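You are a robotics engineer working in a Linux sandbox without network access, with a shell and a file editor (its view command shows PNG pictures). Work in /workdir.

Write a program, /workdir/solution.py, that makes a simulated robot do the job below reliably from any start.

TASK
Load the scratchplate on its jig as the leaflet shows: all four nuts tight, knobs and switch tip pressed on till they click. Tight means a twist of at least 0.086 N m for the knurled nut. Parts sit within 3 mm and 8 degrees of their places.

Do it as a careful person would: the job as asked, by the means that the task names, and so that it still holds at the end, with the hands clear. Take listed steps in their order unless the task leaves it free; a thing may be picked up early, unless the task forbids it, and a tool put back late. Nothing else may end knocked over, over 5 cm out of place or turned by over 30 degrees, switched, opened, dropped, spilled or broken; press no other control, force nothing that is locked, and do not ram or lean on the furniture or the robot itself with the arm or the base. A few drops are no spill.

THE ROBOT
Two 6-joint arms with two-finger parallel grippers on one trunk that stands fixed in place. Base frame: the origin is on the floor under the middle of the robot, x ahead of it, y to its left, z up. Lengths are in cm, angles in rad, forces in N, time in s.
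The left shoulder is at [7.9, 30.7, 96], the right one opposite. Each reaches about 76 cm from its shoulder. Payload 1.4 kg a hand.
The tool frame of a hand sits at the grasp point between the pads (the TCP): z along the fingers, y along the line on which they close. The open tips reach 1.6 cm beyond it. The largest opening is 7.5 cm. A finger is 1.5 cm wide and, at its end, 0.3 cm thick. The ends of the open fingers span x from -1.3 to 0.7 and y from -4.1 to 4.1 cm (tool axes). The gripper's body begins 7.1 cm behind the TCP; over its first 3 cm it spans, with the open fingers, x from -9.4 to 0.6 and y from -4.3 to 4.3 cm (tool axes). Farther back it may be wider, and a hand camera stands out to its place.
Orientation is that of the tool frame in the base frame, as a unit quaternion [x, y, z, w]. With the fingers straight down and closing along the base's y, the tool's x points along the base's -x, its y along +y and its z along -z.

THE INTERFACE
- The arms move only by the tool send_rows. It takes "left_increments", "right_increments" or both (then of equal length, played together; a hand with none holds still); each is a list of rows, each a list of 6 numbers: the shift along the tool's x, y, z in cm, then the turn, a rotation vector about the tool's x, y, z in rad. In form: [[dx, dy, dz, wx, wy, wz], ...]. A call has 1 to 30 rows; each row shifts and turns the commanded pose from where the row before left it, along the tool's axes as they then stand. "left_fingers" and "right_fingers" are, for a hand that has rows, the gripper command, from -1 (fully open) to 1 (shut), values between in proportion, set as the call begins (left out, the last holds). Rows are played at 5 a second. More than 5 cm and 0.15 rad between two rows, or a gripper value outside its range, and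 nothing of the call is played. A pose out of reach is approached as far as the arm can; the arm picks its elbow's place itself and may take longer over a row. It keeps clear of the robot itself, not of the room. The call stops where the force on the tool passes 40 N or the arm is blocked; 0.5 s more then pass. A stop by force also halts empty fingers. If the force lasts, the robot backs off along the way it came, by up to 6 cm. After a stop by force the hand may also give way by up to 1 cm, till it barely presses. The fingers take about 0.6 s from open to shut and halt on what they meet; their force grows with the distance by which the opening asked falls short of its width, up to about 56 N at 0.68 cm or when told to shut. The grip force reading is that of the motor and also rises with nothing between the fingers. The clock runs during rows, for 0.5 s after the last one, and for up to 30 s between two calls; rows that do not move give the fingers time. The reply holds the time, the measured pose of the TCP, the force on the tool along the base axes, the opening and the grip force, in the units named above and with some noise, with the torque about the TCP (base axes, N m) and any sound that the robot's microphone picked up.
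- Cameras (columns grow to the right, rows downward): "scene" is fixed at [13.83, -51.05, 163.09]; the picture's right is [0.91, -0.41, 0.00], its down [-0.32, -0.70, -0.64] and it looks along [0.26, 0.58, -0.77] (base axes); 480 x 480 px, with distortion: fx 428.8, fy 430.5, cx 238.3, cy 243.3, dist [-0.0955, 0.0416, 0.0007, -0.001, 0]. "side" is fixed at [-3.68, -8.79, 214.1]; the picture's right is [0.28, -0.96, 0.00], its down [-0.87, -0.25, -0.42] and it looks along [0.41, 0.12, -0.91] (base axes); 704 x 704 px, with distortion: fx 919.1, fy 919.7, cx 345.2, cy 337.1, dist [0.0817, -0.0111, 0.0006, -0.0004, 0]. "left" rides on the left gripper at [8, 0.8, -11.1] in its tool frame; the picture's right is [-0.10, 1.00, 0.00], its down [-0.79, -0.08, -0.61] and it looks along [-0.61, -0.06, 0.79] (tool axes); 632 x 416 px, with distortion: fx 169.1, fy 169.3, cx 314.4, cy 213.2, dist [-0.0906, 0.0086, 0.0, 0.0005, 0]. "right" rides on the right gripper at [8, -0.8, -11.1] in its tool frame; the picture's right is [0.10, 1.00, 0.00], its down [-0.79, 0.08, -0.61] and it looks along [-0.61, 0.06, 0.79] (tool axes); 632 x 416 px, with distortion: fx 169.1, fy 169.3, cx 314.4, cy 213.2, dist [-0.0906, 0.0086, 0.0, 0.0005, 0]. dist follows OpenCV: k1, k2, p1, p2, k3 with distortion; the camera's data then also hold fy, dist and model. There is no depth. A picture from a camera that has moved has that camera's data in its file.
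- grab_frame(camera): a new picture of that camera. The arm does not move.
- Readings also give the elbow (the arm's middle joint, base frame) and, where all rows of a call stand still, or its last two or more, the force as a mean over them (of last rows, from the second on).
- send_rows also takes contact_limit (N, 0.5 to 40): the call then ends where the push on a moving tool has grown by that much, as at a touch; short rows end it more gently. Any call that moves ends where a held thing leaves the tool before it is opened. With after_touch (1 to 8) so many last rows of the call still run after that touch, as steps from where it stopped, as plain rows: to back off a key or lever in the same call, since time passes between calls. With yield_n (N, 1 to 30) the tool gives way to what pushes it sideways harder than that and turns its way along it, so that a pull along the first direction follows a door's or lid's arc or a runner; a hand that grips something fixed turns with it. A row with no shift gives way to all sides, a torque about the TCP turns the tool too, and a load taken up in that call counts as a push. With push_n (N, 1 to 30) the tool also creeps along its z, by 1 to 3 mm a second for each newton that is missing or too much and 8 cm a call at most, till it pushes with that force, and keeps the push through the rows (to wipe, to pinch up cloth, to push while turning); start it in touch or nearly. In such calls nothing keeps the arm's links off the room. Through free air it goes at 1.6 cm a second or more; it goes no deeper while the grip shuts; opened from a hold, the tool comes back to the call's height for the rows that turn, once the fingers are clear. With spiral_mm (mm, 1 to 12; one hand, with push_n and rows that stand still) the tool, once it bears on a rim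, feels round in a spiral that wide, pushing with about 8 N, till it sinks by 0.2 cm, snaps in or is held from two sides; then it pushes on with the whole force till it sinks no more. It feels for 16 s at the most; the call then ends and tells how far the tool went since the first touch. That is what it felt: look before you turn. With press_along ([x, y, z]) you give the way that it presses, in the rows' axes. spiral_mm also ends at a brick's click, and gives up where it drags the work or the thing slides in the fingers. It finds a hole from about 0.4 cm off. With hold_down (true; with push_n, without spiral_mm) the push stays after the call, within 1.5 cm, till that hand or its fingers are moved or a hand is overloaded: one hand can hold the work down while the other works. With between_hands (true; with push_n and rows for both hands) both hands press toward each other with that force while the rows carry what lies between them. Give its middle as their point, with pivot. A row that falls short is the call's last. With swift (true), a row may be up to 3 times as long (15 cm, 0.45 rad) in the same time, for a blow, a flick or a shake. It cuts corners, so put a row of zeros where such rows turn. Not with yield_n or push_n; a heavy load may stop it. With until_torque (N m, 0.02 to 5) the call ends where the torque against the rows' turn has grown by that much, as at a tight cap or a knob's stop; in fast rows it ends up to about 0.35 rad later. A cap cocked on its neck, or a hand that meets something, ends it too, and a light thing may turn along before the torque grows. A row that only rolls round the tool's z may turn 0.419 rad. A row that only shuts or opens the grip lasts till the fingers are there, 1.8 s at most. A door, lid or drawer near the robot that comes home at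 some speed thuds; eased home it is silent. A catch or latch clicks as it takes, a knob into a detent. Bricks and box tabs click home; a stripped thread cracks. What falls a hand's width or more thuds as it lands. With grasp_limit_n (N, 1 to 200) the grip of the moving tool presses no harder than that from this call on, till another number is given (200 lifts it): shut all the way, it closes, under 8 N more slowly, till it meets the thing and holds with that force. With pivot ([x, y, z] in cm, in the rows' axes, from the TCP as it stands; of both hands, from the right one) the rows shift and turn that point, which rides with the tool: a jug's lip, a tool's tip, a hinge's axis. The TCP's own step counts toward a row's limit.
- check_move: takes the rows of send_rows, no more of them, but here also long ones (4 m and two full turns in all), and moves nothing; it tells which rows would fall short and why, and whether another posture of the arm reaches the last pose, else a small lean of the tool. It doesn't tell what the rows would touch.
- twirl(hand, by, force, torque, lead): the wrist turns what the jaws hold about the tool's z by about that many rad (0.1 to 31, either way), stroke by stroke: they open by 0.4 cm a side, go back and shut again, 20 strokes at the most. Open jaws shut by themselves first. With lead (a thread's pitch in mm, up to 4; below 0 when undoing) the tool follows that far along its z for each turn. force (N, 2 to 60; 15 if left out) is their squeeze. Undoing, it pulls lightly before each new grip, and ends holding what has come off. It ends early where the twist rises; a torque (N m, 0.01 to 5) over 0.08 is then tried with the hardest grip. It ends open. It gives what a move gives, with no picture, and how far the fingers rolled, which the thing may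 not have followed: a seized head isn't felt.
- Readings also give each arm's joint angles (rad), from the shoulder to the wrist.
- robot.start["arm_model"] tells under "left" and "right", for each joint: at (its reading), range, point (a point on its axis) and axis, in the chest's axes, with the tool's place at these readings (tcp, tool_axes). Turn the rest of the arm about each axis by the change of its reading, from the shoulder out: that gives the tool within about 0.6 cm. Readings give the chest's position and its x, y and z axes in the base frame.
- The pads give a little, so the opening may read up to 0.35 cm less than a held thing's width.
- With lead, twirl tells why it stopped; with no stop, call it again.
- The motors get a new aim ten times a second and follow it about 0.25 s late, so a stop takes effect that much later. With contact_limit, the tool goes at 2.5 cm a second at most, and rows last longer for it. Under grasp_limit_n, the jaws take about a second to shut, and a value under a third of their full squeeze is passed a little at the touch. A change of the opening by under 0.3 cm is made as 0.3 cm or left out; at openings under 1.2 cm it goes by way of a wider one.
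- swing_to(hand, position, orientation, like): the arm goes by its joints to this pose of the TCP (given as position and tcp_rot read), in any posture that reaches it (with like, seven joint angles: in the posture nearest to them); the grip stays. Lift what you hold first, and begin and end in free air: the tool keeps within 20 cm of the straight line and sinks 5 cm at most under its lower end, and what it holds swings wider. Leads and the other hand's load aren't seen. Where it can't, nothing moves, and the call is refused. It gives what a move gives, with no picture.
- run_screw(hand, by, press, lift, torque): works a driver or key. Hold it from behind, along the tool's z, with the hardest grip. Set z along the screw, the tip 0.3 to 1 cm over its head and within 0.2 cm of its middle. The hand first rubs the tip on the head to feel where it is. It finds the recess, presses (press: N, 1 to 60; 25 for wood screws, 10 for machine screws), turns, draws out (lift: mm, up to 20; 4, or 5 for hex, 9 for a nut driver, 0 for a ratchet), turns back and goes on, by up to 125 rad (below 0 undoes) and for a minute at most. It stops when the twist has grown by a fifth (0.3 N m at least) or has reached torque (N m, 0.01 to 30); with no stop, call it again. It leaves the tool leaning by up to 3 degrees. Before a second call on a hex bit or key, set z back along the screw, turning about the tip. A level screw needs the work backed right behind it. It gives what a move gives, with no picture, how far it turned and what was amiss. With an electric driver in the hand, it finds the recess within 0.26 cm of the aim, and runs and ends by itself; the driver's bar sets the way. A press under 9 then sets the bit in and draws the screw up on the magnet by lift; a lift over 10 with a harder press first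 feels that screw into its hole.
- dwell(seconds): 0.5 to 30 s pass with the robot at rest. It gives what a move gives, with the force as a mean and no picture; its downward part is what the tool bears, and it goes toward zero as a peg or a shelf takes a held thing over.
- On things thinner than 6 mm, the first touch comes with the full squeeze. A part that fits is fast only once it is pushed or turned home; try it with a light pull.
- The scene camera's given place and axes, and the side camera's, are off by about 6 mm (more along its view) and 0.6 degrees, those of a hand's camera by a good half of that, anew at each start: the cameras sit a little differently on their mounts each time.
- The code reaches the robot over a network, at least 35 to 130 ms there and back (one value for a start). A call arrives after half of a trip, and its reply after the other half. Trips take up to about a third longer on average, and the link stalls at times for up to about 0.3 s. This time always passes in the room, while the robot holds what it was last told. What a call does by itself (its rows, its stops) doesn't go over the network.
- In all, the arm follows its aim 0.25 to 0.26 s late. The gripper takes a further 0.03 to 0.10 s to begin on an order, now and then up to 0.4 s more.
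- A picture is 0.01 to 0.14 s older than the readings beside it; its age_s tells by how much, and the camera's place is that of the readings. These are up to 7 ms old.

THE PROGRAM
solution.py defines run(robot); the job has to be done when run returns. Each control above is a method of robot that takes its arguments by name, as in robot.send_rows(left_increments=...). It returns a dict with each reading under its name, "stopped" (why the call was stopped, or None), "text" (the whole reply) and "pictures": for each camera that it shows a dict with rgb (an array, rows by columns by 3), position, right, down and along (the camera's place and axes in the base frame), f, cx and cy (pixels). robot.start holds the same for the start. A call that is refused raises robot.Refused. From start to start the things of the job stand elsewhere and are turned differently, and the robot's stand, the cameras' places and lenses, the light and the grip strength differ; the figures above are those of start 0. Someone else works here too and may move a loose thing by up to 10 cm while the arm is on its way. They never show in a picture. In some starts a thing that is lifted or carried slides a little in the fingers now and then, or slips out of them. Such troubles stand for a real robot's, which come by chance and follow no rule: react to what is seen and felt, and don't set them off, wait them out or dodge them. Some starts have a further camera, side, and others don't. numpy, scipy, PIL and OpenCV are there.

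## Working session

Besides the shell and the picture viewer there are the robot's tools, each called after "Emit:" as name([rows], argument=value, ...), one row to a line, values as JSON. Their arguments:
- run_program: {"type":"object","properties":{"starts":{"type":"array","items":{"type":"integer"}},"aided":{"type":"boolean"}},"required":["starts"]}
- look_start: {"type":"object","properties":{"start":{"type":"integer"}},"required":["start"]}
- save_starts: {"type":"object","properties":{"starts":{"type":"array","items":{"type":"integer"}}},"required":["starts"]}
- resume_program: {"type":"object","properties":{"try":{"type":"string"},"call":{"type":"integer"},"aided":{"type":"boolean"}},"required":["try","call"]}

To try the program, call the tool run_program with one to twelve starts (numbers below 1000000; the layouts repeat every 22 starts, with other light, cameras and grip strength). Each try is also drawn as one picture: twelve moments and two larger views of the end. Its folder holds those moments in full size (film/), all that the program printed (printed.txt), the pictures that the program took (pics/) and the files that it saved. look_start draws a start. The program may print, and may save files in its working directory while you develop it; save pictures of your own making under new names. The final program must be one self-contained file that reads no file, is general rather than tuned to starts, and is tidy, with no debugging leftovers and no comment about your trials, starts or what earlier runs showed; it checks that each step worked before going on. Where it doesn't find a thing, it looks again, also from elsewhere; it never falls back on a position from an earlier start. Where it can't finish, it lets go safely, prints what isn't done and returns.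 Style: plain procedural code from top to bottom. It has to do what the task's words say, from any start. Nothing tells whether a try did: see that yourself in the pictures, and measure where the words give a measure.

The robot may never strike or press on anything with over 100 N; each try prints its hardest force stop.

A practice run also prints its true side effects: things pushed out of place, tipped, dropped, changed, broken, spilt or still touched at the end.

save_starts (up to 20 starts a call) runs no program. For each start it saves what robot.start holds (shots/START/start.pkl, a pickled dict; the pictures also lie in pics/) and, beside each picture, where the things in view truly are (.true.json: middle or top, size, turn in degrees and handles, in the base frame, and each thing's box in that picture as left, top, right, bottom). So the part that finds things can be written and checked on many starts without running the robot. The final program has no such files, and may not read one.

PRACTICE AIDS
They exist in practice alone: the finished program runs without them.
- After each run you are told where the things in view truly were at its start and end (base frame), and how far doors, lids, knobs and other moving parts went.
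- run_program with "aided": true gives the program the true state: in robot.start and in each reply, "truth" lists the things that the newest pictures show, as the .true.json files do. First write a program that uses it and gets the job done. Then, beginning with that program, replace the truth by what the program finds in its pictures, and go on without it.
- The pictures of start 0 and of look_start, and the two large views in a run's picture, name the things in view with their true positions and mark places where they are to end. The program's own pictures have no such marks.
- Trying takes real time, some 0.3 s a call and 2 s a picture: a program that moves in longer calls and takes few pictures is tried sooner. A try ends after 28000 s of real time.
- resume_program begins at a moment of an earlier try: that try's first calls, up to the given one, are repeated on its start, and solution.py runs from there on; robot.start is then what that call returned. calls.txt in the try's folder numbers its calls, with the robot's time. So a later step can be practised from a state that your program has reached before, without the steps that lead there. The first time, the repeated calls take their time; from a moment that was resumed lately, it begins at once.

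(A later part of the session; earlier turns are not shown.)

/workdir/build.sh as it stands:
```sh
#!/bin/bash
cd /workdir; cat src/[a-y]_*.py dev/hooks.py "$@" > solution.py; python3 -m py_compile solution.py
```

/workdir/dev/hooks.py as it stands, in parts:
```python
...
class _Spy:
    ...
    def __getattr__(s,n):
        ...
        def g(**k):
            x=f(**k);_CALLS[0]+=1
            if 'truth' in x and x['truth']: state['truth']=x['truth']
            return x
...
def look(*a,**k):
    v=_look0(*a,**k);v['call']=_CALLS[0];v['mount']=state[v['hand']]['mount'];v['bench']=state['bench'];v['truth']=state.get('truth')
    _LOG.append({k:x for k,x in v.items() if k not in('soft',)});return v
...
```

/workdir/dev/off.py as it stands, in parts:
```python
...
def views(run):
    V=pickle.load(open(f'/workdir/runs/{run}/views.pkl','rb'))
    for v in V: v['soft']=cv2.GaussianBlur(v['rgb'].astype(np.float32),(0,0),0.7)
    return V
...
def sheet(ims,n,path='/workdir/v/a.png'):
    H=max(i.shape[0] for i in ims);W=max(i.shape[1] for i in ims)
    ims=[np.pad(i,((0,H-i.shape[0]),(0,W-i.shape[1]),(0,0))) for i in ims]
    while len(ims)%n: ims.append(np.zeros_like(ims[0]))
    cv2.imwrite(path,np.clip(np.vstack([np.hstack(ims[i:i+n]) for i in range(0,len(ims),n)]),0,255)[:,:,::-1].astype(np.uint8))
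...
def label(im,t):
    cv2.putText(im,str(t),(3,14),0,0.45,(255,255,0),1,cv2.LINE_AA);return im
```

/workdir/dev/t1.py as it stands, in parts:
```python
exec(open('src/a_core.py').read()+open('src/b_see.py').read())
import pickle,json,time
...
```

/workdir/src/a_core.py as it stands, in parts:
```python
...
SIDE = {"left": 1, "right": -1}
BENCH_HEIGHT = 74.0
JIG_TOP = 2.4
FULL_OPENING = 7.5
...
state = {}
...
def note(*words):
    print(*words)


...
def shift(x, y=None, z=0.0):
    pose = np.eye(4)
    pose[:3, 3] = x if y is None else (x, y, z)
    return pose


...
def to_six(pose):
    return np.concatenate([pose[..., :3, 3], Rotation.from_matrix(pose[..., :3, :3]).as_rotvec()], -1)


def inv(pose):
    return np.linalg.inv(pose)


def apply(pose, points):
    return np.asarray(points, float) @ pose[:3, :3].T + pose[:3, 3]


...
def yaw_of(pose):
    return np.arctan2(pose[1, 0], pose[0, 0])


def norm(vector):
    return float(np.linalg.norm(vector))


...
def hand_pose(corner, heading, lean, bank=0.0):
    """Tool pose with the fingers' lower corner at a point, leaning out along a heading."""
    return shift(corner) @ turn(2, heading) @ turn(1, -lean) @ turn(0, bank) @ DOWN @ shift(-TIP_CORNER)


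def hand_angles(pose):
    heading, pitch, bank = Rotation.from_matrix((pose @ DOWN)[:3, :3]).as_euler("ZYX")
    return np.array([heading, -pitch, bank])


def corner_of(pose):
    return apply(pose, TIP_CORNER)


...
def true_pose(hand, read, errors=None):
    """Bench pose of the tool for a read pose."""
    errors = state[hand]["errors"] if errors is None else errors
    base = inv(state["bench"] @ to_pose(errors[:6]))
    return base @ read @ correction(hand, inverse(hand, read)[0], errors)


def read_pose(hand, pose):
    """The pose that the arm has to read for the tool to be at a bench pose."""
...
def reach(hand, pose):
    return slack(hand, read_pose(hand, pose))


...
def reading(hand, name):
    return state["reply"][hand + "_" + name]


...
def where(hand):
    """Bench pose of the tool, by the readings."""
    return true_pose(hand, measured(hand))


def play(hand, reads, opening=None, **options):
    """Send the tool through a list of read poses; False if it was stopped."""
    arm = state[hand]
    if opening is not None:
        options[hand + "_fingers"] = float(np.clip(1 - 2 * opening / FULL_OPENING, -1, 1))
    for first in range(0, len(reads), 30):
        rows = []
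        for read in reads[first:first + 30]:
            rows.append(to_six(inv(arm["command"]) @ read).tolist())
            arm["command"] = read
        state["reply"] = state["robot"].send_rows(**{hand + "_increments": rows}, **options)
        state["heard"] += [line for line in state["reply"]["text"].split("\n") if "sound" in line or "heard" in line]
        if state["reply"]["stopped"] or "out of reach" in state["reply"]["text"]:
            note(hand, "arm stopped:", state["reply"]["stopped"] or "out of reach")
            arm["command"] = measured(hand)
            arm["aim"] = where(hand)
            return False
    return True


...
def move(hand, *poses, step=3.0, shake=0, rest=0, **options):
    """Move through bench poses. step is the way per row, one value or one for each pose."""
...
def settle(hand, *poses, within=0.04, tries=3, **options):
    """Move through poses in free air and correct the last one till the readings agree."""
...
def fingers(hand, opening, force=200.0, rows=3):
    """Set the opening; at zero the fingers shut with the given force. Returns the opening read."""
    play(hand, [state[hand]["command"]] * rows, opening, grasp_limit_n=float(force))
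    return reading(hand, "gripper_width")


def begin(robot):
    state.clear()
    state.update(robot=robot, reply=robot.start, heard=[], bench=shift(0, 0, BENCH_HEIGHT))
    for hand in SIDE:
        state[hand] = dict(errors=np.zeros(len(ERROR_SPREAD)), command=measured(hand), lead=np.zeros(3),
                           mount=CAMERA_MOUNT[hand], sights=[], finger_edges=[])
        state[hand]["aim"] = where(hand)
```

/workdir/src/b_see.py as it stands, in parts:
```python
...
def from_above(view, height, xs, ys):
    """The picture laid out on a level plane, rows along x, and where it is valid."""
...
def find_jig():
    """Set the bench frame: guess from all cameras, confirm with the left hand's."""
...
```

View /workdir/v/a.png

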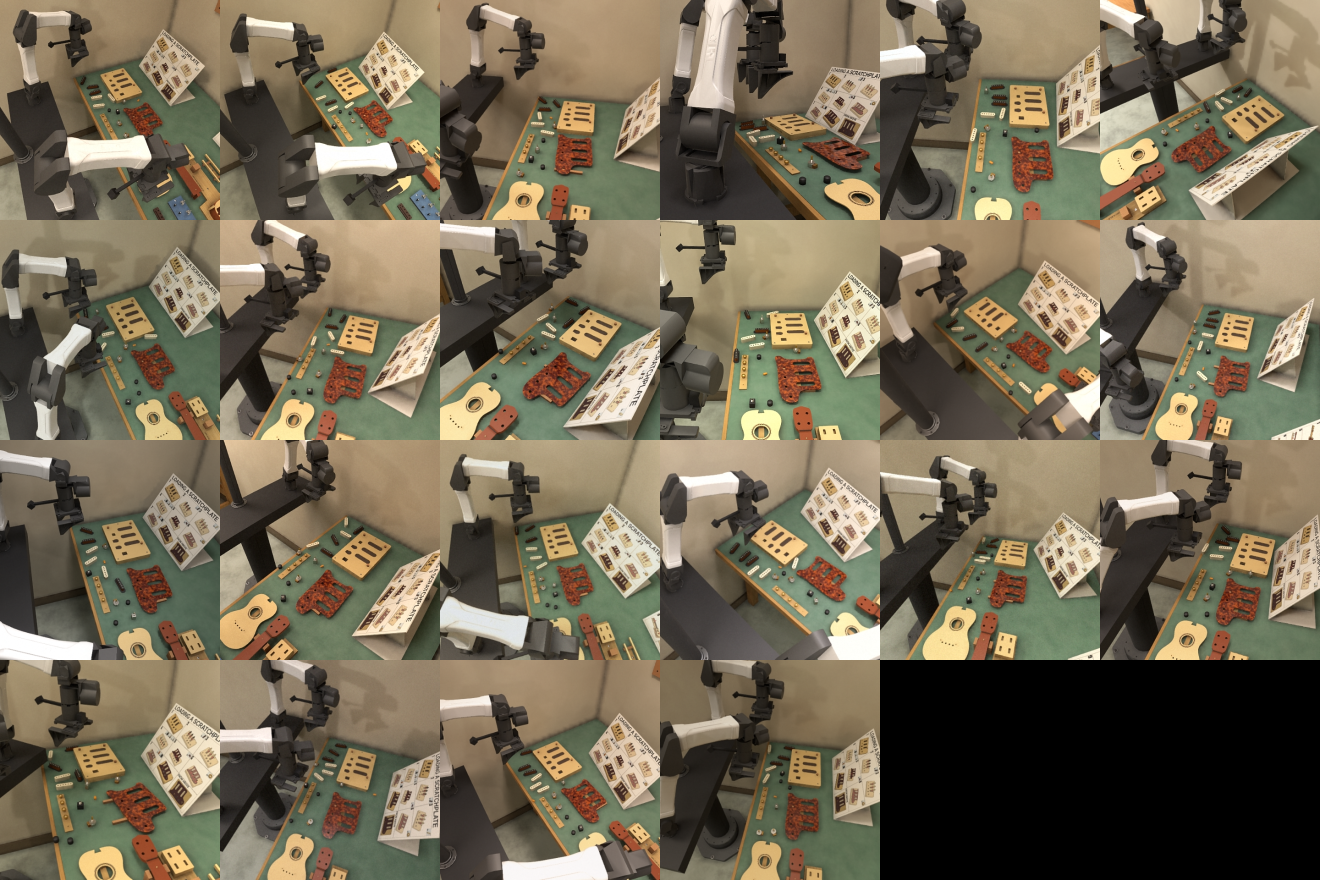

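```bash
cd /workdir; python3 - <<'EOF'
s=open('src/a_core.py').read()
s=s.replace('''            note(hand, "arm stopped:", state["reply"]["stopped"] or "out of reach")
''','''            note(hand, "arm stopped:", state["reply"]["stopped"] or "out of reach")
''')
open('src/a_core.py','w').write(s)
s=open('dev/hooks.py').read()
s=s.replace("""            if 'truth' in x""","""            if n!='grab_frame':
                L=[l for l in x['text'].split('\\n') if not l.startswith(('time_s','left_','right_','chest','left joints','right joints','stops so far'))]
                if L and n!='check_move': note('  TEXT',n,' | '.join(L)[:600])
            if 'truth' in x""")
open('dev/hooks.py','w').write(s)
EOF
cat > dev/e4.py <<'EOF'

def shoulder(hand): return apply(inv(state['bench']),[6,30*SIDE[hand],96])
def lookout(hand,spot,height):
    way=np.array(spot)-shoulder(hand)[:2]; heading=np.arctan2(way[1],way[0]); u=way/norm(way)
    for back in np.arange(0,40,2.):
        for lean in (-0.3,-0.15,0,0.15,0.3):
            P=hand_pose((0,0,height),heading,lean)
            P=shift(*(np.array(spot)-back*u-apply(P,[8,0,-11])[:2]))@P
            if reach(hand,P)>0.1: return P
def best_lean(hand,corner,heading,lo=0.0):
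    for lean in np.arange(lo,1.0,0.05):
        if reach(hand,hand_pose(corner,heading,lean))>0.1: return hand_pose(corner,heading,lean)
def park(hand):
    P=true_pose(hand,hand_pose((28,{'left':30,'right':-38}[hand],95),0,0)); move(hand,P,step=4)
def probe(h,P):
    r=state['robot'].check_move(**{h+'_increments':[to_six(inv(state[h]['command'])@read_pose(h,P)).tolist()]}); return r
def main(robot):
    begin(robot); park('right'); find_jig(); note('bench',state['bench'][:3,3],yaw_of(state['bench']))
    h='left'
    v=look(h,empty=True,rough=True)
    for k,spot in enumerate(((-8,6),(-19,9),(-19,-6),(-19,-22),(-19,-38),(-6,-32),(-4,-14))):
        P=lookout(h,spot,13); move(h,P,rest=1,opening=7.5); pred=where(h)
        v=look(h,empty=True,rough=k<1); note(k,corner_of(P),hand_angles(P),v['agree'],to_six(inv(pred)@v['tool']))
    for k,(c,hd,ln) in enumerate((((-2,-4,7),-0.5,0.45),((2,4,7),0.4,0.6),((-12,-8,9),0.7,0.1))):
        P=best_lean(h,c,hd,ln)
        if P is None: note('skip',c); continue
        move(h,P,rest=1,opening=[5,3.5,7.5][k%3]); pred=where(h)
        v=look(h,empty=True); note(k,hand_angles(P),v['agree'],to_six(inv(pred)@v['tool']))
    if EXTRA:
        fingers(h,0,60)
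        for c in ((-5,15.8,1.0),(-10.5,-5,1.0) if abs(state['bench'][1,3]-33)>2 else (-11.5,4,1.0)):
            P=best_lean(h,c,0,0.2); settle(h,shift(0,0,6)@P,P); v=look(h)
            for k in range(1,7):
                move(h,shift(0,0,-0.3*k)@P,rest=2); v=look(h,steady=False)
                note('touch',k,corner_of(where(h)),corner_of(v['tool']),reading(h,'ft_force'),v['agree'])
                if reading(h,'ft_force')[2]>8: break
            move(h,shift(0,0,7)@P)
        fingers(h,7.5)
        for x in (25,30,35,40):
            for ln in (-0.7,0,0.5,0.8,1.1):
                P=true_pose(h,hand_pose((x,20,76),-0.3,ln)); r=probe(h,P); note(x,ln,round(reach(h,P),2),r['text'][:250].replace('\n',' | '))
    park(h); h='right'
    for k,spot in enumerate(((-14,-20),(-6,-22),(-6,-38),(-20,-40),(-20,-26))):
        P=lookout(h,spot,13); move(h,P,rest=1,opening=7.5); pred=where(h)
        v=look(h,empty=True,rough=len(state[h]['sights'])<1); note(k,corner_of(P),hand_angles(P),v['agree'],to_six(inv(pred)@v['tool']))
    if EXTRA:
        for c,hd,ln in (((-5,-31,7),0.3,0.4),((2,-36,6),0.3,0.7),((-8,-26,5),0.5,0.8),((-8,-38,5),0.,0.8)):
            P=best_lean(h,c,hd,ln)
            if P is None: note('skip',c); continue
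            move(h,shift(0,0,2)@state[h]['aim'],shift(0,0,2.5)@P,rest=2); v=look(h); note('pic',len(_LOG)-1,v['agree'])
EXTRA=True
EOF
./build.sh dev/e4.py
```

```text
(no output)
```

Emit:
run_program(starts=[0,3,18], aided=true)

```text
start 0: the program ran to its end; ended at 26 s after 27 calls; force stops 0; side effects: none; picture: runs/007_start0/film.png
truly, at the start (base frame, cm): single-coil pickup middle [38.9, 47.7, 75.0], turned -37.0 degrees; pickup cap middle [41.1, 28.5, 74.9], turned -99.0 degrees; single-coil pickup middle [42.5, 39.0, 75.0], turned -104.0 degrees; pickup cap middle [39.8, 21.6, 74.9], turned 75.0 degrees; single-coil pickup middle [42.1, 33.4, 75.0], turned -90.0 degrees; pickup cap middle [49.3, 24.5, 74.9], turned 7.0 degrees; toggle switch middle [54.9, 17.8, 76.5], turned -1.0 degrees; potentiometer middle [45.4, 5.1, 75.8], turned 20.0 degrees; potentiometer middle [45.3, -3.5, 75.8], turned 79.0 degrees; output jack middle [48.1, 12.9, 75.5], turned 170.0 degrees; tortoiseshell scratchplate middle [59.8, 1.2, 75.3], turned -90.0 degrees; knurled nut middle [39.1, 13.6, 75.5], turned -90.0 degrees; knurled nut middle [39.1, 9.8, 75.5], turned -90.0 degrees; knurled nut middle [39.1, 6.0, 75.5], turned -90.0 degrees; knurled nut middle [39.1, 2.2, 75.5], turned -90.0 degrees; dome knob middle [43.5, -8.3, 74.9], turned -59.0 degrees
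truly, at the end (base frame, cm): single-coil pickup middle [38.9, 47.7, 75.0], turned -37.0 degrees; pickup cap middle [41.1, 28.5, 74.9], turned -99.0 degrees; single-coil pickup middle [42.5, 39.0, 75.0], turned -104.0 degrees; pickup cap middle [39.8, 21.6, 74.9], turned 75.0 degrees; single-coil pickup middle [42.1, 33.4, 75.0], turned -90.0 degrees; pickup cap middle [49.3, 24.5, 74.9], turned 7.0 degrees; toggle switch middle [54.9, 17.8, 76.5], turned -1.0 degrees; potentiometer middle [45.4, 5.1, 75.8], turned 20.0 degrees; potentiometer middle [45.3, -3.5, 75.8], turned 79.0 degrees; output jack middle [48.1, 12.9, 75.5], turned 170.0 degrees; tortoiseshell scratchplate middle [59.8, 1.2, 75.3], turned -90.0 degrees; knurled nut middle [39.1, 13.6, 75.5], turned -90.0 degrees; knurled nut middle [39.1, 9.8, 75.5], turned -90.0 degrees; knurled nut middle [39.1, 6.0, 75.5], turned -90.0 degrees; knurled nut middle [39.1, 2.2, 75.5], turned -90.0 degrees; dome knob middle [43.5, -8.3, 74.9], turned -59.0 degrees
Traceback (most recent call last):
  File "solution.py", line 677, in run
    try: main(_Spy(robot))
         ~~~~^^^^^^^^^^^^^
  File "solution.py", line 711, in main
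    P=best_lean(h,c,0,0.2); settle(h,shift(0,0,6)@P,P); v=look(h)
                            ~~~~~~^^^^^^^^^^^^^^^^^^^^
  File "solution.py", line 291, in settle
    if not move(hand, *poses, shake=6, **options):
           ~~~~^^^^^^^^^^^^^^^^^^^^^^^^^^^^^^^^^^
  File "solution.py", line 279, in move
    raise Trouble("a pose is out of reach")
<run_path>.Trouble: a pose is out of reach

start 3: the program ran to its end; ended at 78 s after 91 calls; force stops 1, the hardest at 40 N; side effects: none; picture: runs/007_start3/film.png
truly, at the start (base frame, cm): single-coil pickup middle [37.1, 36.4, 75.0], turned -79.0 degrees; pickup cap middle [31.3, 14.0, 74.9], turned 174.0 degrees; single-coil pickup middle [35.6, 31.3, 75.0], turned -87.0 degrees; pickup cap middle [37.3, 14.0, 74.9], turned -90.0 degrees; single-coil pickup middle [39.7, 26.7, 75.0], turned -89.0 degrees; pickup cap middle [34.6, 21.6, 74.9], turned 108.0 degrees; toggle switch middle [44.4, 33.7, 76.5], turned -103.0 degrees; potentiometer middle [41.0, -11.8, 75.8], turned 18.0 degrees; potentiometer middle [39.3, 3.6, 75.8], turned 166.0 degrees; output jack middle [40.9, 9.4, 75.5], turned -63.0 degrees; tortoiseshell scratchplate middle [54.8, -8.8, 75.3], turned -90.0 degrees; knurled nut middle [34.1, 3.6, 75.5], turned -90.0 degrees; knurled nut middle [34.1, -0.2, 75.5], turned -90.0 degrees; knurled nut middle [34.1, -4.0, 75.5], turned -90.0 degrees; knurled nut middle [34.1, -7.8, 75.5], turned -90.0 degrees; dome knob middle [33.1, -18.6, 74.9], turned -99.0 degrees
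truly, at the end (base frame, cm): single-coil pickup middle [37.1, 36.4, 75.0], turned -79.0 degrees; pickup cap middle [31.3, 14.0, 74.9], turned 174.0 degrees; single-coil pickup middle [35.6, 31.3, 75.0], turned -87.0 degrees; pickup cap middle [37.3, 14.0, 74.9], turned -90.0 degrees; single-coil pickup middle [39.7, 26.7, 75.0], turned -89.0 degrees; pickup cap middle [34.6, 21.6, 74.9], turned 108.0 degrees; toggle switch middle [44.4, 33.7, 76.5], turned -103.0 degrees; potentiometer middle [41.0, -11.8, 75.8], turned 18.0 degrees; potentiometer middle [39.3, 3.6, 75.8], turned 166.0 degrees; output jack middle [40.9, 9.4, 75.5], turned -63.0 degrees; tortoiseshell scratchplate middle [54.8, -8.8, 75.3], turned -90.0 degrees; knurled nut middle [34.1, 3.6, 75.5], turned -90.0 degrees; knurled nut middle [34.1, -0.2, 75.5], turned -90.0 degrees; knurled nut middle [34.1, -4.0, 75.5], turned -90.0 degrees; knurled nut middle [34.1, -7.8, 75.5], turned -90.0 degrees; dome knob middle [33.1, -18.6, 74.9], turned -99.0 degrees

start 18: the program ran to its end; ended at 73 s after 79 calls; force stops 1, the hardest at 48 N; side effects: none; picture: runs/007_start18/film.png
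truly, at the start (base frame, cm): single-coil pickup middle [17.4, 45.9, 75.0], turned 83.0 degrees; pickup cap middle [9.6, 52.9, 74.9], turned -146.0 degrees; single-coil pickup middle [15.2, 63.7, 75.0], turned 134.0 degrees; pickup cap middle [25.6, 40.7, 74.9], turned -40.0 degrees; single-coil pickup middle [30.5, 45.5, 75.0], turned -133.0 degrees; pickup cap middle [29.8, 36.3, 74.9], turned -50.0 degrees; toggle switch middle [38.4, 40.3, 76.5], turned 92.0 degrees; potentiometer middle [47.4, 49.8, 75.8], turned 8.0 degrees; potentiometer middle [49.4, 24.2, 75.8], turned -38.0 degrees; output jack middle [41.7, 29.4, 75.5], turned -61.0 degrees; tortoiseshell scratchplate middle [61.2, 39.5, 75.3], turned -37.0 degrees; knurled nut middle [32.2, 30.2, 75.5], turned -45.0 degrees; knurled nut middle [34.9, 27.5, 75.5], turned -45.0 degrees; knurled nut middle [37.5, 24.8, 75.5], turned -45.0 degrees; knurled nut middle [40.2, 22.1, 75.5], turned -45.0 degrees; dome knob middle [42.7, 13.0, 74.9], turned 129.0 degrees
truly, at the end (base frame, cm): single-coil pickup middle [17.4, 45.9, 75.0], turned 83.0 degrees; pickup cap middle [9.6, 52.9, 74.9], turned -146.0 degrees; single-coil pickup middle [15.2, 63.8, 75.0], turned 134.0 degrees; pickup cap middle [25.6, 40.7, 74.9], turned -40.0 degrees; single-coil pickup middle [30.5, 45.5, 75.0], turned -133.0 degrees; pickup cap middle [29.8, 36.3, 74.9], turned -50.0 degrees; toggle switch middle [38.4, 40.3, 76.5], turned 92.0 degrees; potentiometer middle [47.4, 49.8, 75.8], turned 8.0 degrees; potentiometer middle [49.4, 24.2, 75.8], turned -38.0 degrees; output jack middle [41.7, 29.4, 75.5], turned -61.0 degrees; tortoiseshell scratchplate middle [61.2, 39.5, 75.3], turned -37.0 degrees; knurled nut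 middle [32.2, 30.2, 75.5], turned -45.0 degrees; knurled nut middle [34.9, 27.5, 75.5], turned -45.0 degrees; knurled nut middle [37.5, 24.8, 75.5], turned -45.0 degrees; knurled nut middle [40.2, 22.1, 75.5], turned -45.0 degrees; dome knob middle [42.7, 13.0, 74.9], turned 129.0 degrees
```

```bash
cd /workdir; cat runs/007_start3/out.txt | sed 's/np.int64//g' | cut -c1-330; grep -B1 -A1 TEXT runs/007_start18/out.txt | sed 's/np.int64//g'| cut -c1-400; grep touch runs/007_start18/out.txt
```

```text
[5 4s] bench [55.103 22.469 74.   ] -0.003
[8 7s] 0 [ 2.787  5.643 13.   ] [-0.033  0.3    0.   ] (373, (373)) [-0.188 -0.751 -0.191  0.001  0.002  0.005]
[10 9s] 1 [-13.574   9.295  13.   ] [ 0.054 -0.15   0.   ] (211, (211)) [-0.183 -0.152  0.066  0.009 -0.01   0.002]
[12 12s] 2 [-14.033  -8.203  13.   ] [-0.417 -0.15   0.   ] (274, (274)) [-0.129  0.051  0.057 -0.    -0.001  0.001]
[14 14s] 3 [-11.27  -29.533  13.   ] [-0.772  0.3   -0.   ] (104, (104)) [ 0.027  0.078  0.004  0.001  0.001 -0.   ]
[16 16s] 4 [-20.774 -35.329  13.   ] [-0.984  0.3    0.   ] (26, (26)) [ 0.002  0.     0.002 -0.001 -0.003  0.   ]
[18 18s] 5 [ -9.846 -28.49   13.   ] [-0.74  0.3   0.  ] (114, (114)) [ 0.015  0.142  0.052 -0.002  0.001 -0.001]
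[20 20s] 6 [ -1.475 -15.195  13.   ] [-0.442  0.3    0.   ] (318, (318)) [ 0.048  0.125  0.016 -0.    -0.004  0.   ]
[22 22s] 0 [-0.5   0.45  0.  ] (348, (356)) [ 0.137  0.077 -0.012 -0.002 -0.002 -0.002]
[24 24s] 1 [ 0.4  0.6 -0. ] (337, (342)) [-0.045 -0.122 -0.121  0.007 -0.003  0.003]
[26 26s] 2 [0.7 0.1 0. ] (265, (265)) [-0.109  0.251  0.009 -0.004 -0.001 -0.002]
[33 38s] touch 1 [-4.942 15.875  0.791] [-4.962 15.816  0.84 ] [-3.9, -1.6, 1.3] (322, (334))
[35 39s] touch 2 [-4.987 15.788  0.506] [-5.018 15.805  0.552] [-1.3, -0.3, 1.3] (313, (326))
[37 40s] touch 3 [-4.974 15.822  0.216] [-4.991 15.804  0.262] [-2.0, -0.9, 1.4] (307, (321))
[39 42s] touch 4 [-4.943 15.812 -0.033] [-4.962 15.804  0.019] [0.0, -1.0, 1.6] (295, (314))
[41 43s] touch 5 [-4.973 15.753 -0.272] [-4.992 15.795 -0.188] [-0.4, 1.1, 4.3] (290, (309))
[43 44s] touch 6 [-5.005 15.728 -0.321] [-4.993 15.792 -0.189] [-0.7, 0.1, 7.5] (292, (309))
[45 46s]   TEXT send_rows stopped in row 12 (left hand): the force on the tool passed its limit at 40 N (the readings are from after the stop); the commanded pose is now the measured one
[45 48s] left arm stopped: stopped in row 12 (left hand): the force on the tool passed its limit at 40 N (the readings are from after the stop); the commanded pose is now the measured one
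[48 50s] touch 1 [-10.644  -5.012   1.098] [-10.644  -5.131   1.174] [-2.9, -0.2, 8.0] (162, (166))
[50 51s] touch 2 [-10.748  -4.982   0.903] [-10.752  -5.104   1.022] [-2.4, -0.3, 8.8] (150, (158))
[53 54s] 25 -0.7 0.27 every row is in reach
[54 54s] 25 0 0.48 every row is in reach
[55 54s] 25 0.5 -0.04 left hand would fall short: row 1 (row 1: the arm would meet the robot's body; short by 5.3 cm and 0.087 rad; no clear posture reaches the last pose from here; it does with the tool turned by [-0.209, 0.454, -0.175] rad about the base axes)
[56 54s] 25 0.8 -0.33 left hand would fall short: row 1 (row 1: the arm would meet the robot's body; short by 7.6 cm and 0.227 rad; no clear posture reaches the last pose from here)
[57 54s] 25 1.1 -1.7 left hand would fall short: row 1 (row 1: the arm would meet the robot's body; short by 8.4 cm and 0.349 rad; no clear posture reaches the last pose from here)
[58 54s] 30 -0.7 0.1 every row is in reach
[59 54s] 30 0 0.69 every row is in reach
[60 54s] 30 0.5 0.13 left hand would fall short: row 1 (row 1: the arm would meet the robot's body; short by 0.9 cm and 0.017 rad; no clear posture reaches the last pose from here; it does with the tool turned by [-0.227, 0.07, -0.122] rad about the base axes)
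[61 54s] 30 0.8 -0.17 left hand would fall short: row 1 (row 1: the arm would meet the robot's body; short by 2.5 cm and 0.087 rad; no clear posture reaches the last pose from here; it does with the tool turned by [-0.349, 0.105, -0.367] rad about the base axes)
[62 54s] 30 1.1 -0.78 left hand would fall short: row 1 (row 1: joint 3 at its end (1 is at the shoulder); short by 3.3 cm and 0.157 rad; no clear posture reaches the last pose from here)
[63 54s] 35 -0.7 -0.14 left hand would fall short: row 1 (row 1: joint 4 at its end (1 is at the shoulder); short by 1.1 cm and 0.105 rad; no clear posture reaches the last pose from here; it does with the tool turned by [0.087, -0.227, -0.122] rad about the base axes)
[64 54s] 35 0 0.88 every row is in reach
[65 54s] 35 0.5 0.32 every row is in reach
[66 54s] 35 0.8 0.01 every row is in reach
[67 54s] 35 1.1 -0.24 left hand would fall short: row 1 (row 1: joint 4 at its end (1 is at the shoulder); short by 0.6 cm and 0.035 rad; no clear posture reaches the last pose from here; it does with the tool turned by [-0.017, 0.209, -0.157] rad about the base axes)
[68 54s] 40 -0.7 -2.55 left hand would fall short: row 1 (row 1: joint 4 at its end (1 is at the shoulder); short by 2.4 cm and 0.297 rad; no clear posture reaches the last pose from here; it does with the tool turned by [-0.07, -0.244, 0.0] rad about the base axes)
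[69 54s] 40 0 0.76 every row is in reach
[70 54s] 40 0.5 0.52 every row is in reach
[71 54s] 40 0.8 0.2 every row is in reach
[72 54s] 40 1.1 -0.01 every row is in reach
[75 61s] 0 [-11.959 -18.093  13.   ] [0.752 0.3   0.   ] (316, (317)) [-0.006  0.029 -0.172 -0.025 -0.041  0.048]
[77 63s] 1 [ -6.982 -22.701  13.   ] [0.62 0.3  0.  ] (241, (241)) [ 0.071 -0.021  0.071 -0.002  0.     0.001]
[79 65s] 2 [ -1.464 -36.453  13.   ] [0.329 0.3   0.   ] (404, (404)) [-0.17   0.053  0.047  0.004  0.001  0.001]
[81 67s] 3 [-13.219 -37.037  13.   ] [ 0.412 -0.     0.   ] (141, (141)) [-0.05   0.08  -0.066  0.001 -0.002  0.002]
[83 69s] 4 [-12.061 -18.688  13.   ] [0.744 0.3   0.   ] (289, (289)) [-0.004  0.092 -0.078 -0.     0.002 -0.004]
[85 72s] pic 26 (376, (382))
[87 74s] pic 27 (396, (404))
[89 76s] pic 28 (347, (375))
[91 78s] pic 29 (345, (377))
[91 78s] real 120.673
[26 31s] 2 [0.7 0.1 0. ] (302, (302)) [-0.02   0.147 -0.042 -0.003 -0.001 -0.001]
[28 32s]   TEXT send_rows the left forearm leant on something, up to 16 N | stopped in row 11 (left hand): the arm was blocked; the commanded pose is now the measured one
[28 35s] left arm stopped: stopped in row 11 (left hand): the arm was blocked; the commanded pose is now the measured one
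--
[39 42s] touch 5 [-4.992 15.791 -0.053] [-4.99  15.724  0.058] [-1.6, -1.1, 10.3] (317, (321))
[45 52s]   TEXT send_rows stopped in row 2 (left hand): the force on the tool passed its limit at 48 N (the readings are from after the stop); the commanded pose is now the measured one
[45 53s] left arm stopped: stopped in row 2 (left hand): the force on the tool passed its limit at 48 N (the readings are from after the stop); the commanded pose is now the measured one
[31 37s] touch 1 [-4.997 15.868  0.855] [-5.007 15.746  0.87 ] [0.5, -1.3, 0.9] (340, np.int64(343))
[33 38s] touch 2 [-4.953 15.922  0.541] [-4.944 15.758  0.575] [-1.1, -0.7, 1.4] (337, np.int64(340))
[35 40s] touch 3 [-4.998 15.861  0.235] [-5.006 15.734  0.257] [-0.6, -0.3, 0.9] (324, np.int64(328))
[37 41s] touch 4 [-4.963 15.783  0.046] [-4.993 15.722  0.07 ] [-1.2, -1.2, 4.7] (318, np.int64(321))
[39 42s] touch 5 [-4.992 15.791 -0.053] [-4.99  15.724  0.058] [-1.6, -1.1, 10.3] (317, np.int64(321))
[46 53s] touch 1 [-10.437  -5.064   1.598] [-10.399  -5.087   1.684] [-0.7, -0.6, 19.2] (202, np.int64(206))
```

```bash
cd /workdir; sed -i 's/^JIG_TOP = 2.4/JIG_TOP = 2.6/' src/a_core.py; ls runs/007_start18/film; python3 - <<'EOF'
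exec(open('dev/off.py').read())
F=sorted(glob.glob('runs/007_start18/film/*.png'))
ims=[cv2.imread(f)[:,:,::-1] for f in F]
print([i.shape for i in ims])
big=lambda i,k=1.35:cv2.resize(np.clip((i/255.)**0.6*255,0,255).astype('u1'),None,fx=k,fy=k,interpolation=cv2.INTER_CUBIC)
s5=pickle.load(open('shots/13/start.pkl','rb'))['pictures']['scene']['rgb']
s6=pickle.load(open('shots/10/start.pkl','rb'))['pictures']['scene']['rgb']
sheet([big(ims[5]),big(ims[6]),big(s5),big(s6)],2)
EOF
```

```text
00_0s.png
01_5s.png
02_12s.png
03_26s.png
04_31s.png
05_37s.png
06_42s.png
07_48s.png
08_53s.png
09_66s.png
10_72s.png
11_73s.png
[(400, 640, 3), (400, 640, 3), (400, 640, 3), (400, 640, 3), (400, 640, 3), (400, 640, 3), (400, 640, 3), (400, 640, 3), (400, 640, 3), (400, 640, 3), (400, 640, 3), (400, 640, 3)]
```

View /workdir/v/a.png

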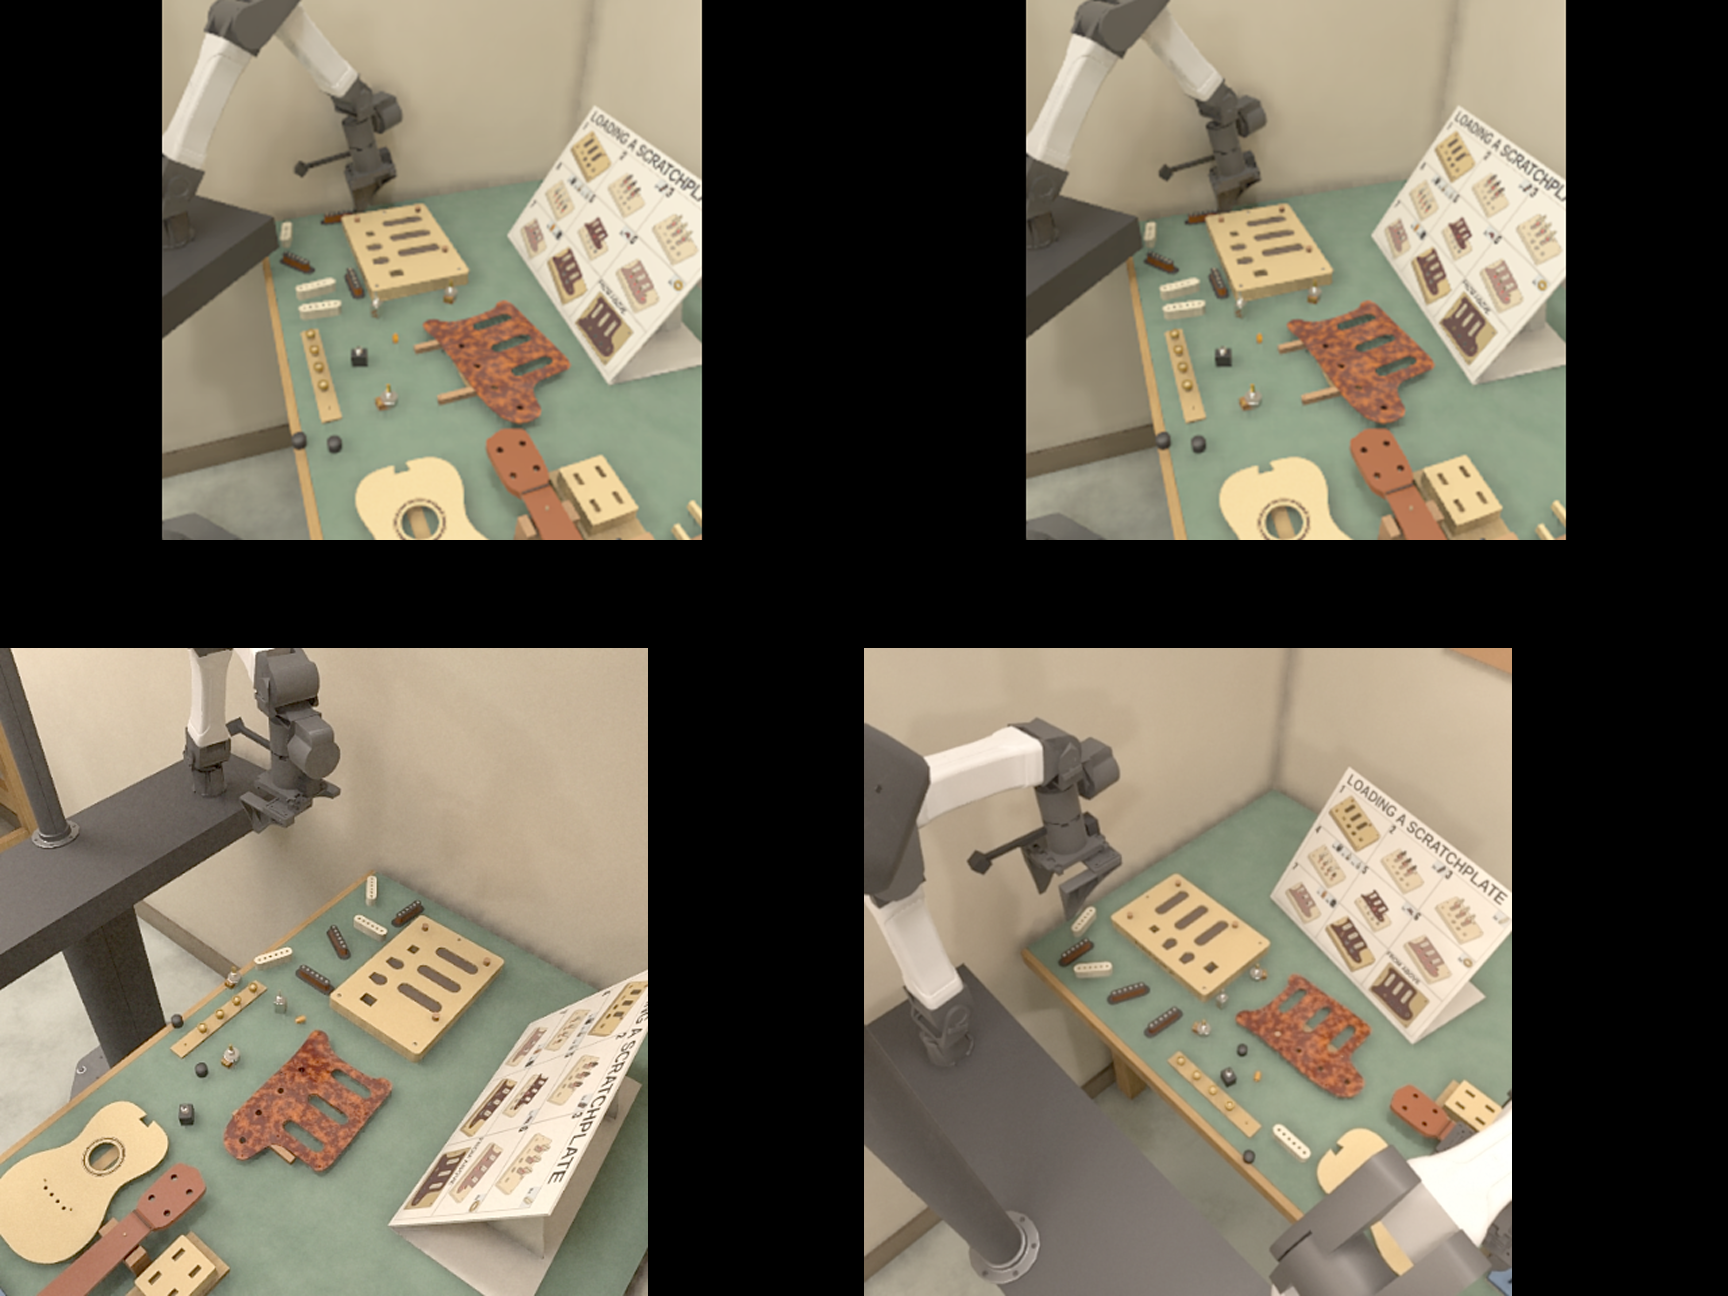

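```bash
cd /workdir; cat >> dev/off.py <<'EOF'
def old_views(run):
    V=views(run)
    for v in V: v['pose']=shift(0,0,0.2)@v['pose']
    return V
def top(v,z,x0,x1,y0,y1,s,gain=1.):
    im,ok=from_above(v,z,np.arange(x1,x0,-1/s),np.arange(y1,y0,-1/s)); return np.clip(im*ok[...,None]*gain,0,255).astype('u1')
def grid(im,x1,y1,s,step):
    im=im.copy()
    for x in np.arange(np.floor(x1/step)*step,x1-im.shape[0]/s,-step):
        r=int(round((x1-x)*s)); im[r:r+1,::4]=255; cv2.putText(im,'%g'%x,(0,r-1),0,0.35,(255,255,0),1)
    for y in np.arange(np.floor(y1/step)*step,y1-im.shape[1]/s,-step):
        c=int(round((y1-y)*s)); im[::4,c:c+1]=255; cv2.putText(im,'%g'%y,(c+1,10),0,0.35,(255,255,0),1)
    return im
EOF
python3 - <<'EOF'
exec(open('dev/off.py').read())
V=old_views('007_start18')
print(len(V))
ims=[label(grid(top(V[i],0,-30,18,-50,26,8),18,26,8,10),i) for i in (1,2,4,5,7,19)]
sheet(ims,2)
EOF
```

```text
24
```

View /workdir/v/a.png

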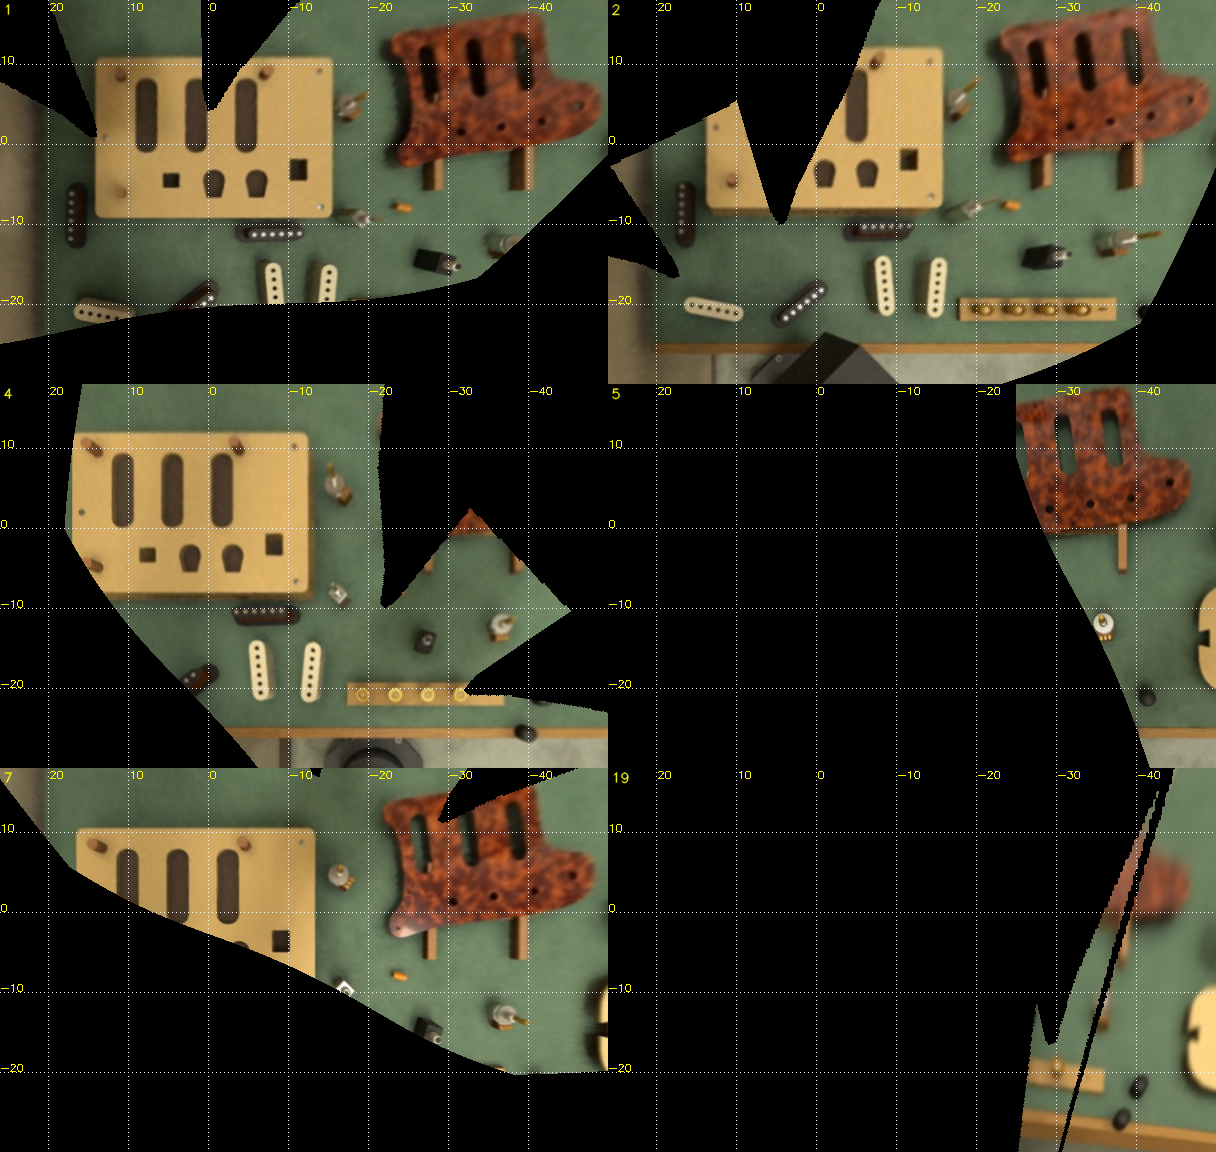

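```bash
cd /workdir; python3 - <<'EOF'
exec(open('dev/off.py').read())
V=old_views('007_start3')
print([(i,v['hand'],v['agree']) for i,v in enumerate(V) if i>18])
ims=[label(grid(top(V[i],1.4,-9.5,9.5,-45.5,-18,24,1.4),9.5,-18,24,2),i) for i in (7,23,26,27)]
sheet(ims,2)
EOF
```

```text
[(19, 'left', (162, np.int64(166))), (20, 'left', (150, np.int64(158))), (21, 'right', (316, np.int64(317))), (22, 'right', (241, np.int64(241))), (23, 'right', (404, np.int64(404))), (24, 'right', (141, np.int64(141))), (25, 'right', (289, np.int64(289))), (26, 'right', (376, np.int64(382))), (27, 'right', (396, np.int64(404))), (28, 'right', (347, np.int64(375))), (29, 'right', (345, np.int64(377)))]
```

View /workdir/v/a.png

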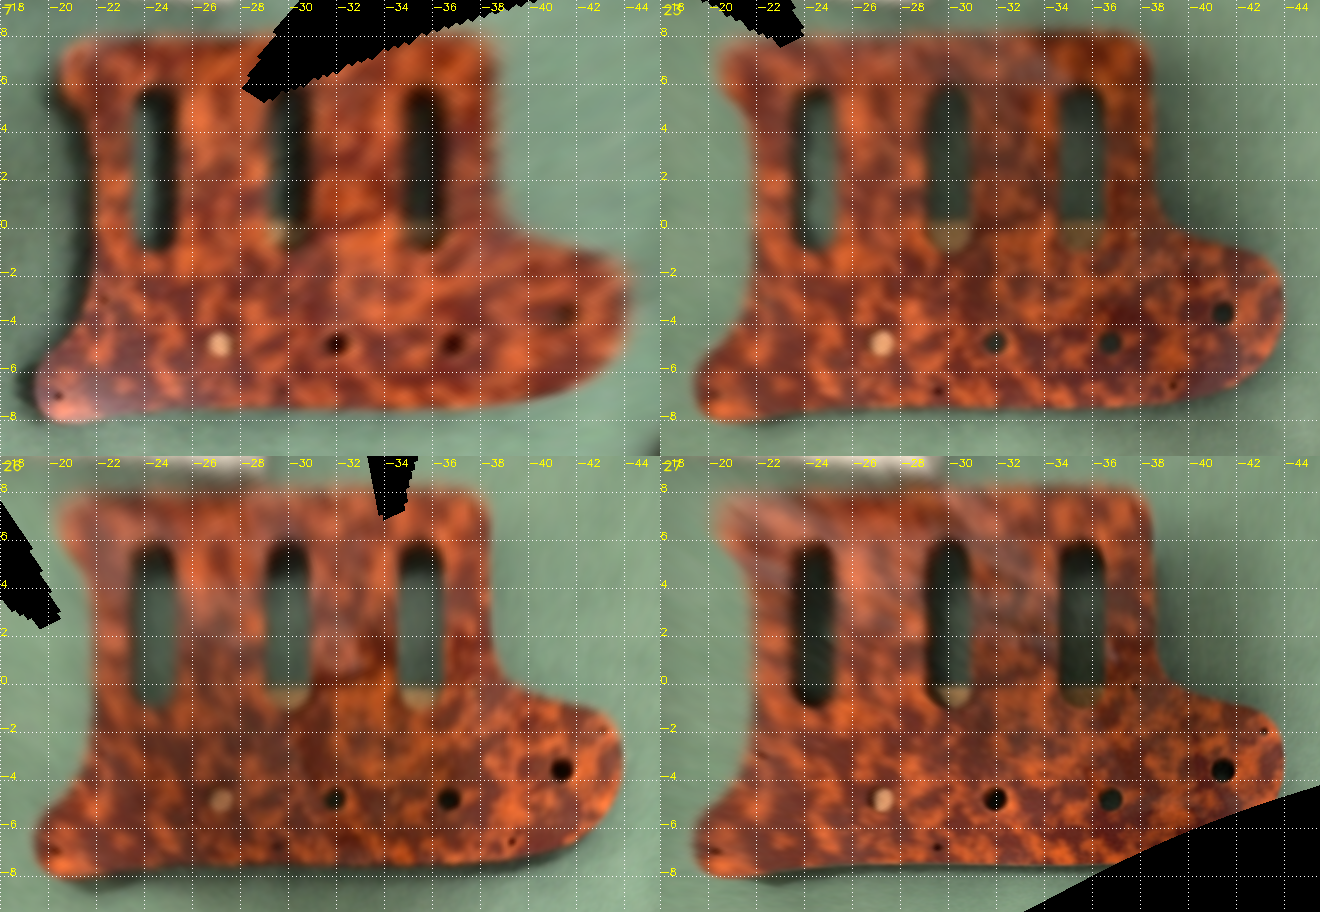

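```bash
cd /workdir; sed -i 's/^EXTRA=True/EXTRA=False/' dev/e4.py; python3 - <<'EOF'
s=open('/workdir/dev/e4.py').read()
s=s.replace("    for k,spot in enumerate(((-14,-20),(-6,-22),(-6,-38),(-20,-40),(-20,-26))):","    for k,spot in enumerate(((-14,-20),(-6,-22),(-6,-38),(-20,-40),(-20,-26)) if abs(yaw_of(state['bench']))<0.3 else ()):")
open('/workdir/dev/e4.py','w').write(s)
EOF
./build.sh dev/e4.py
```

```text
(no output)
```

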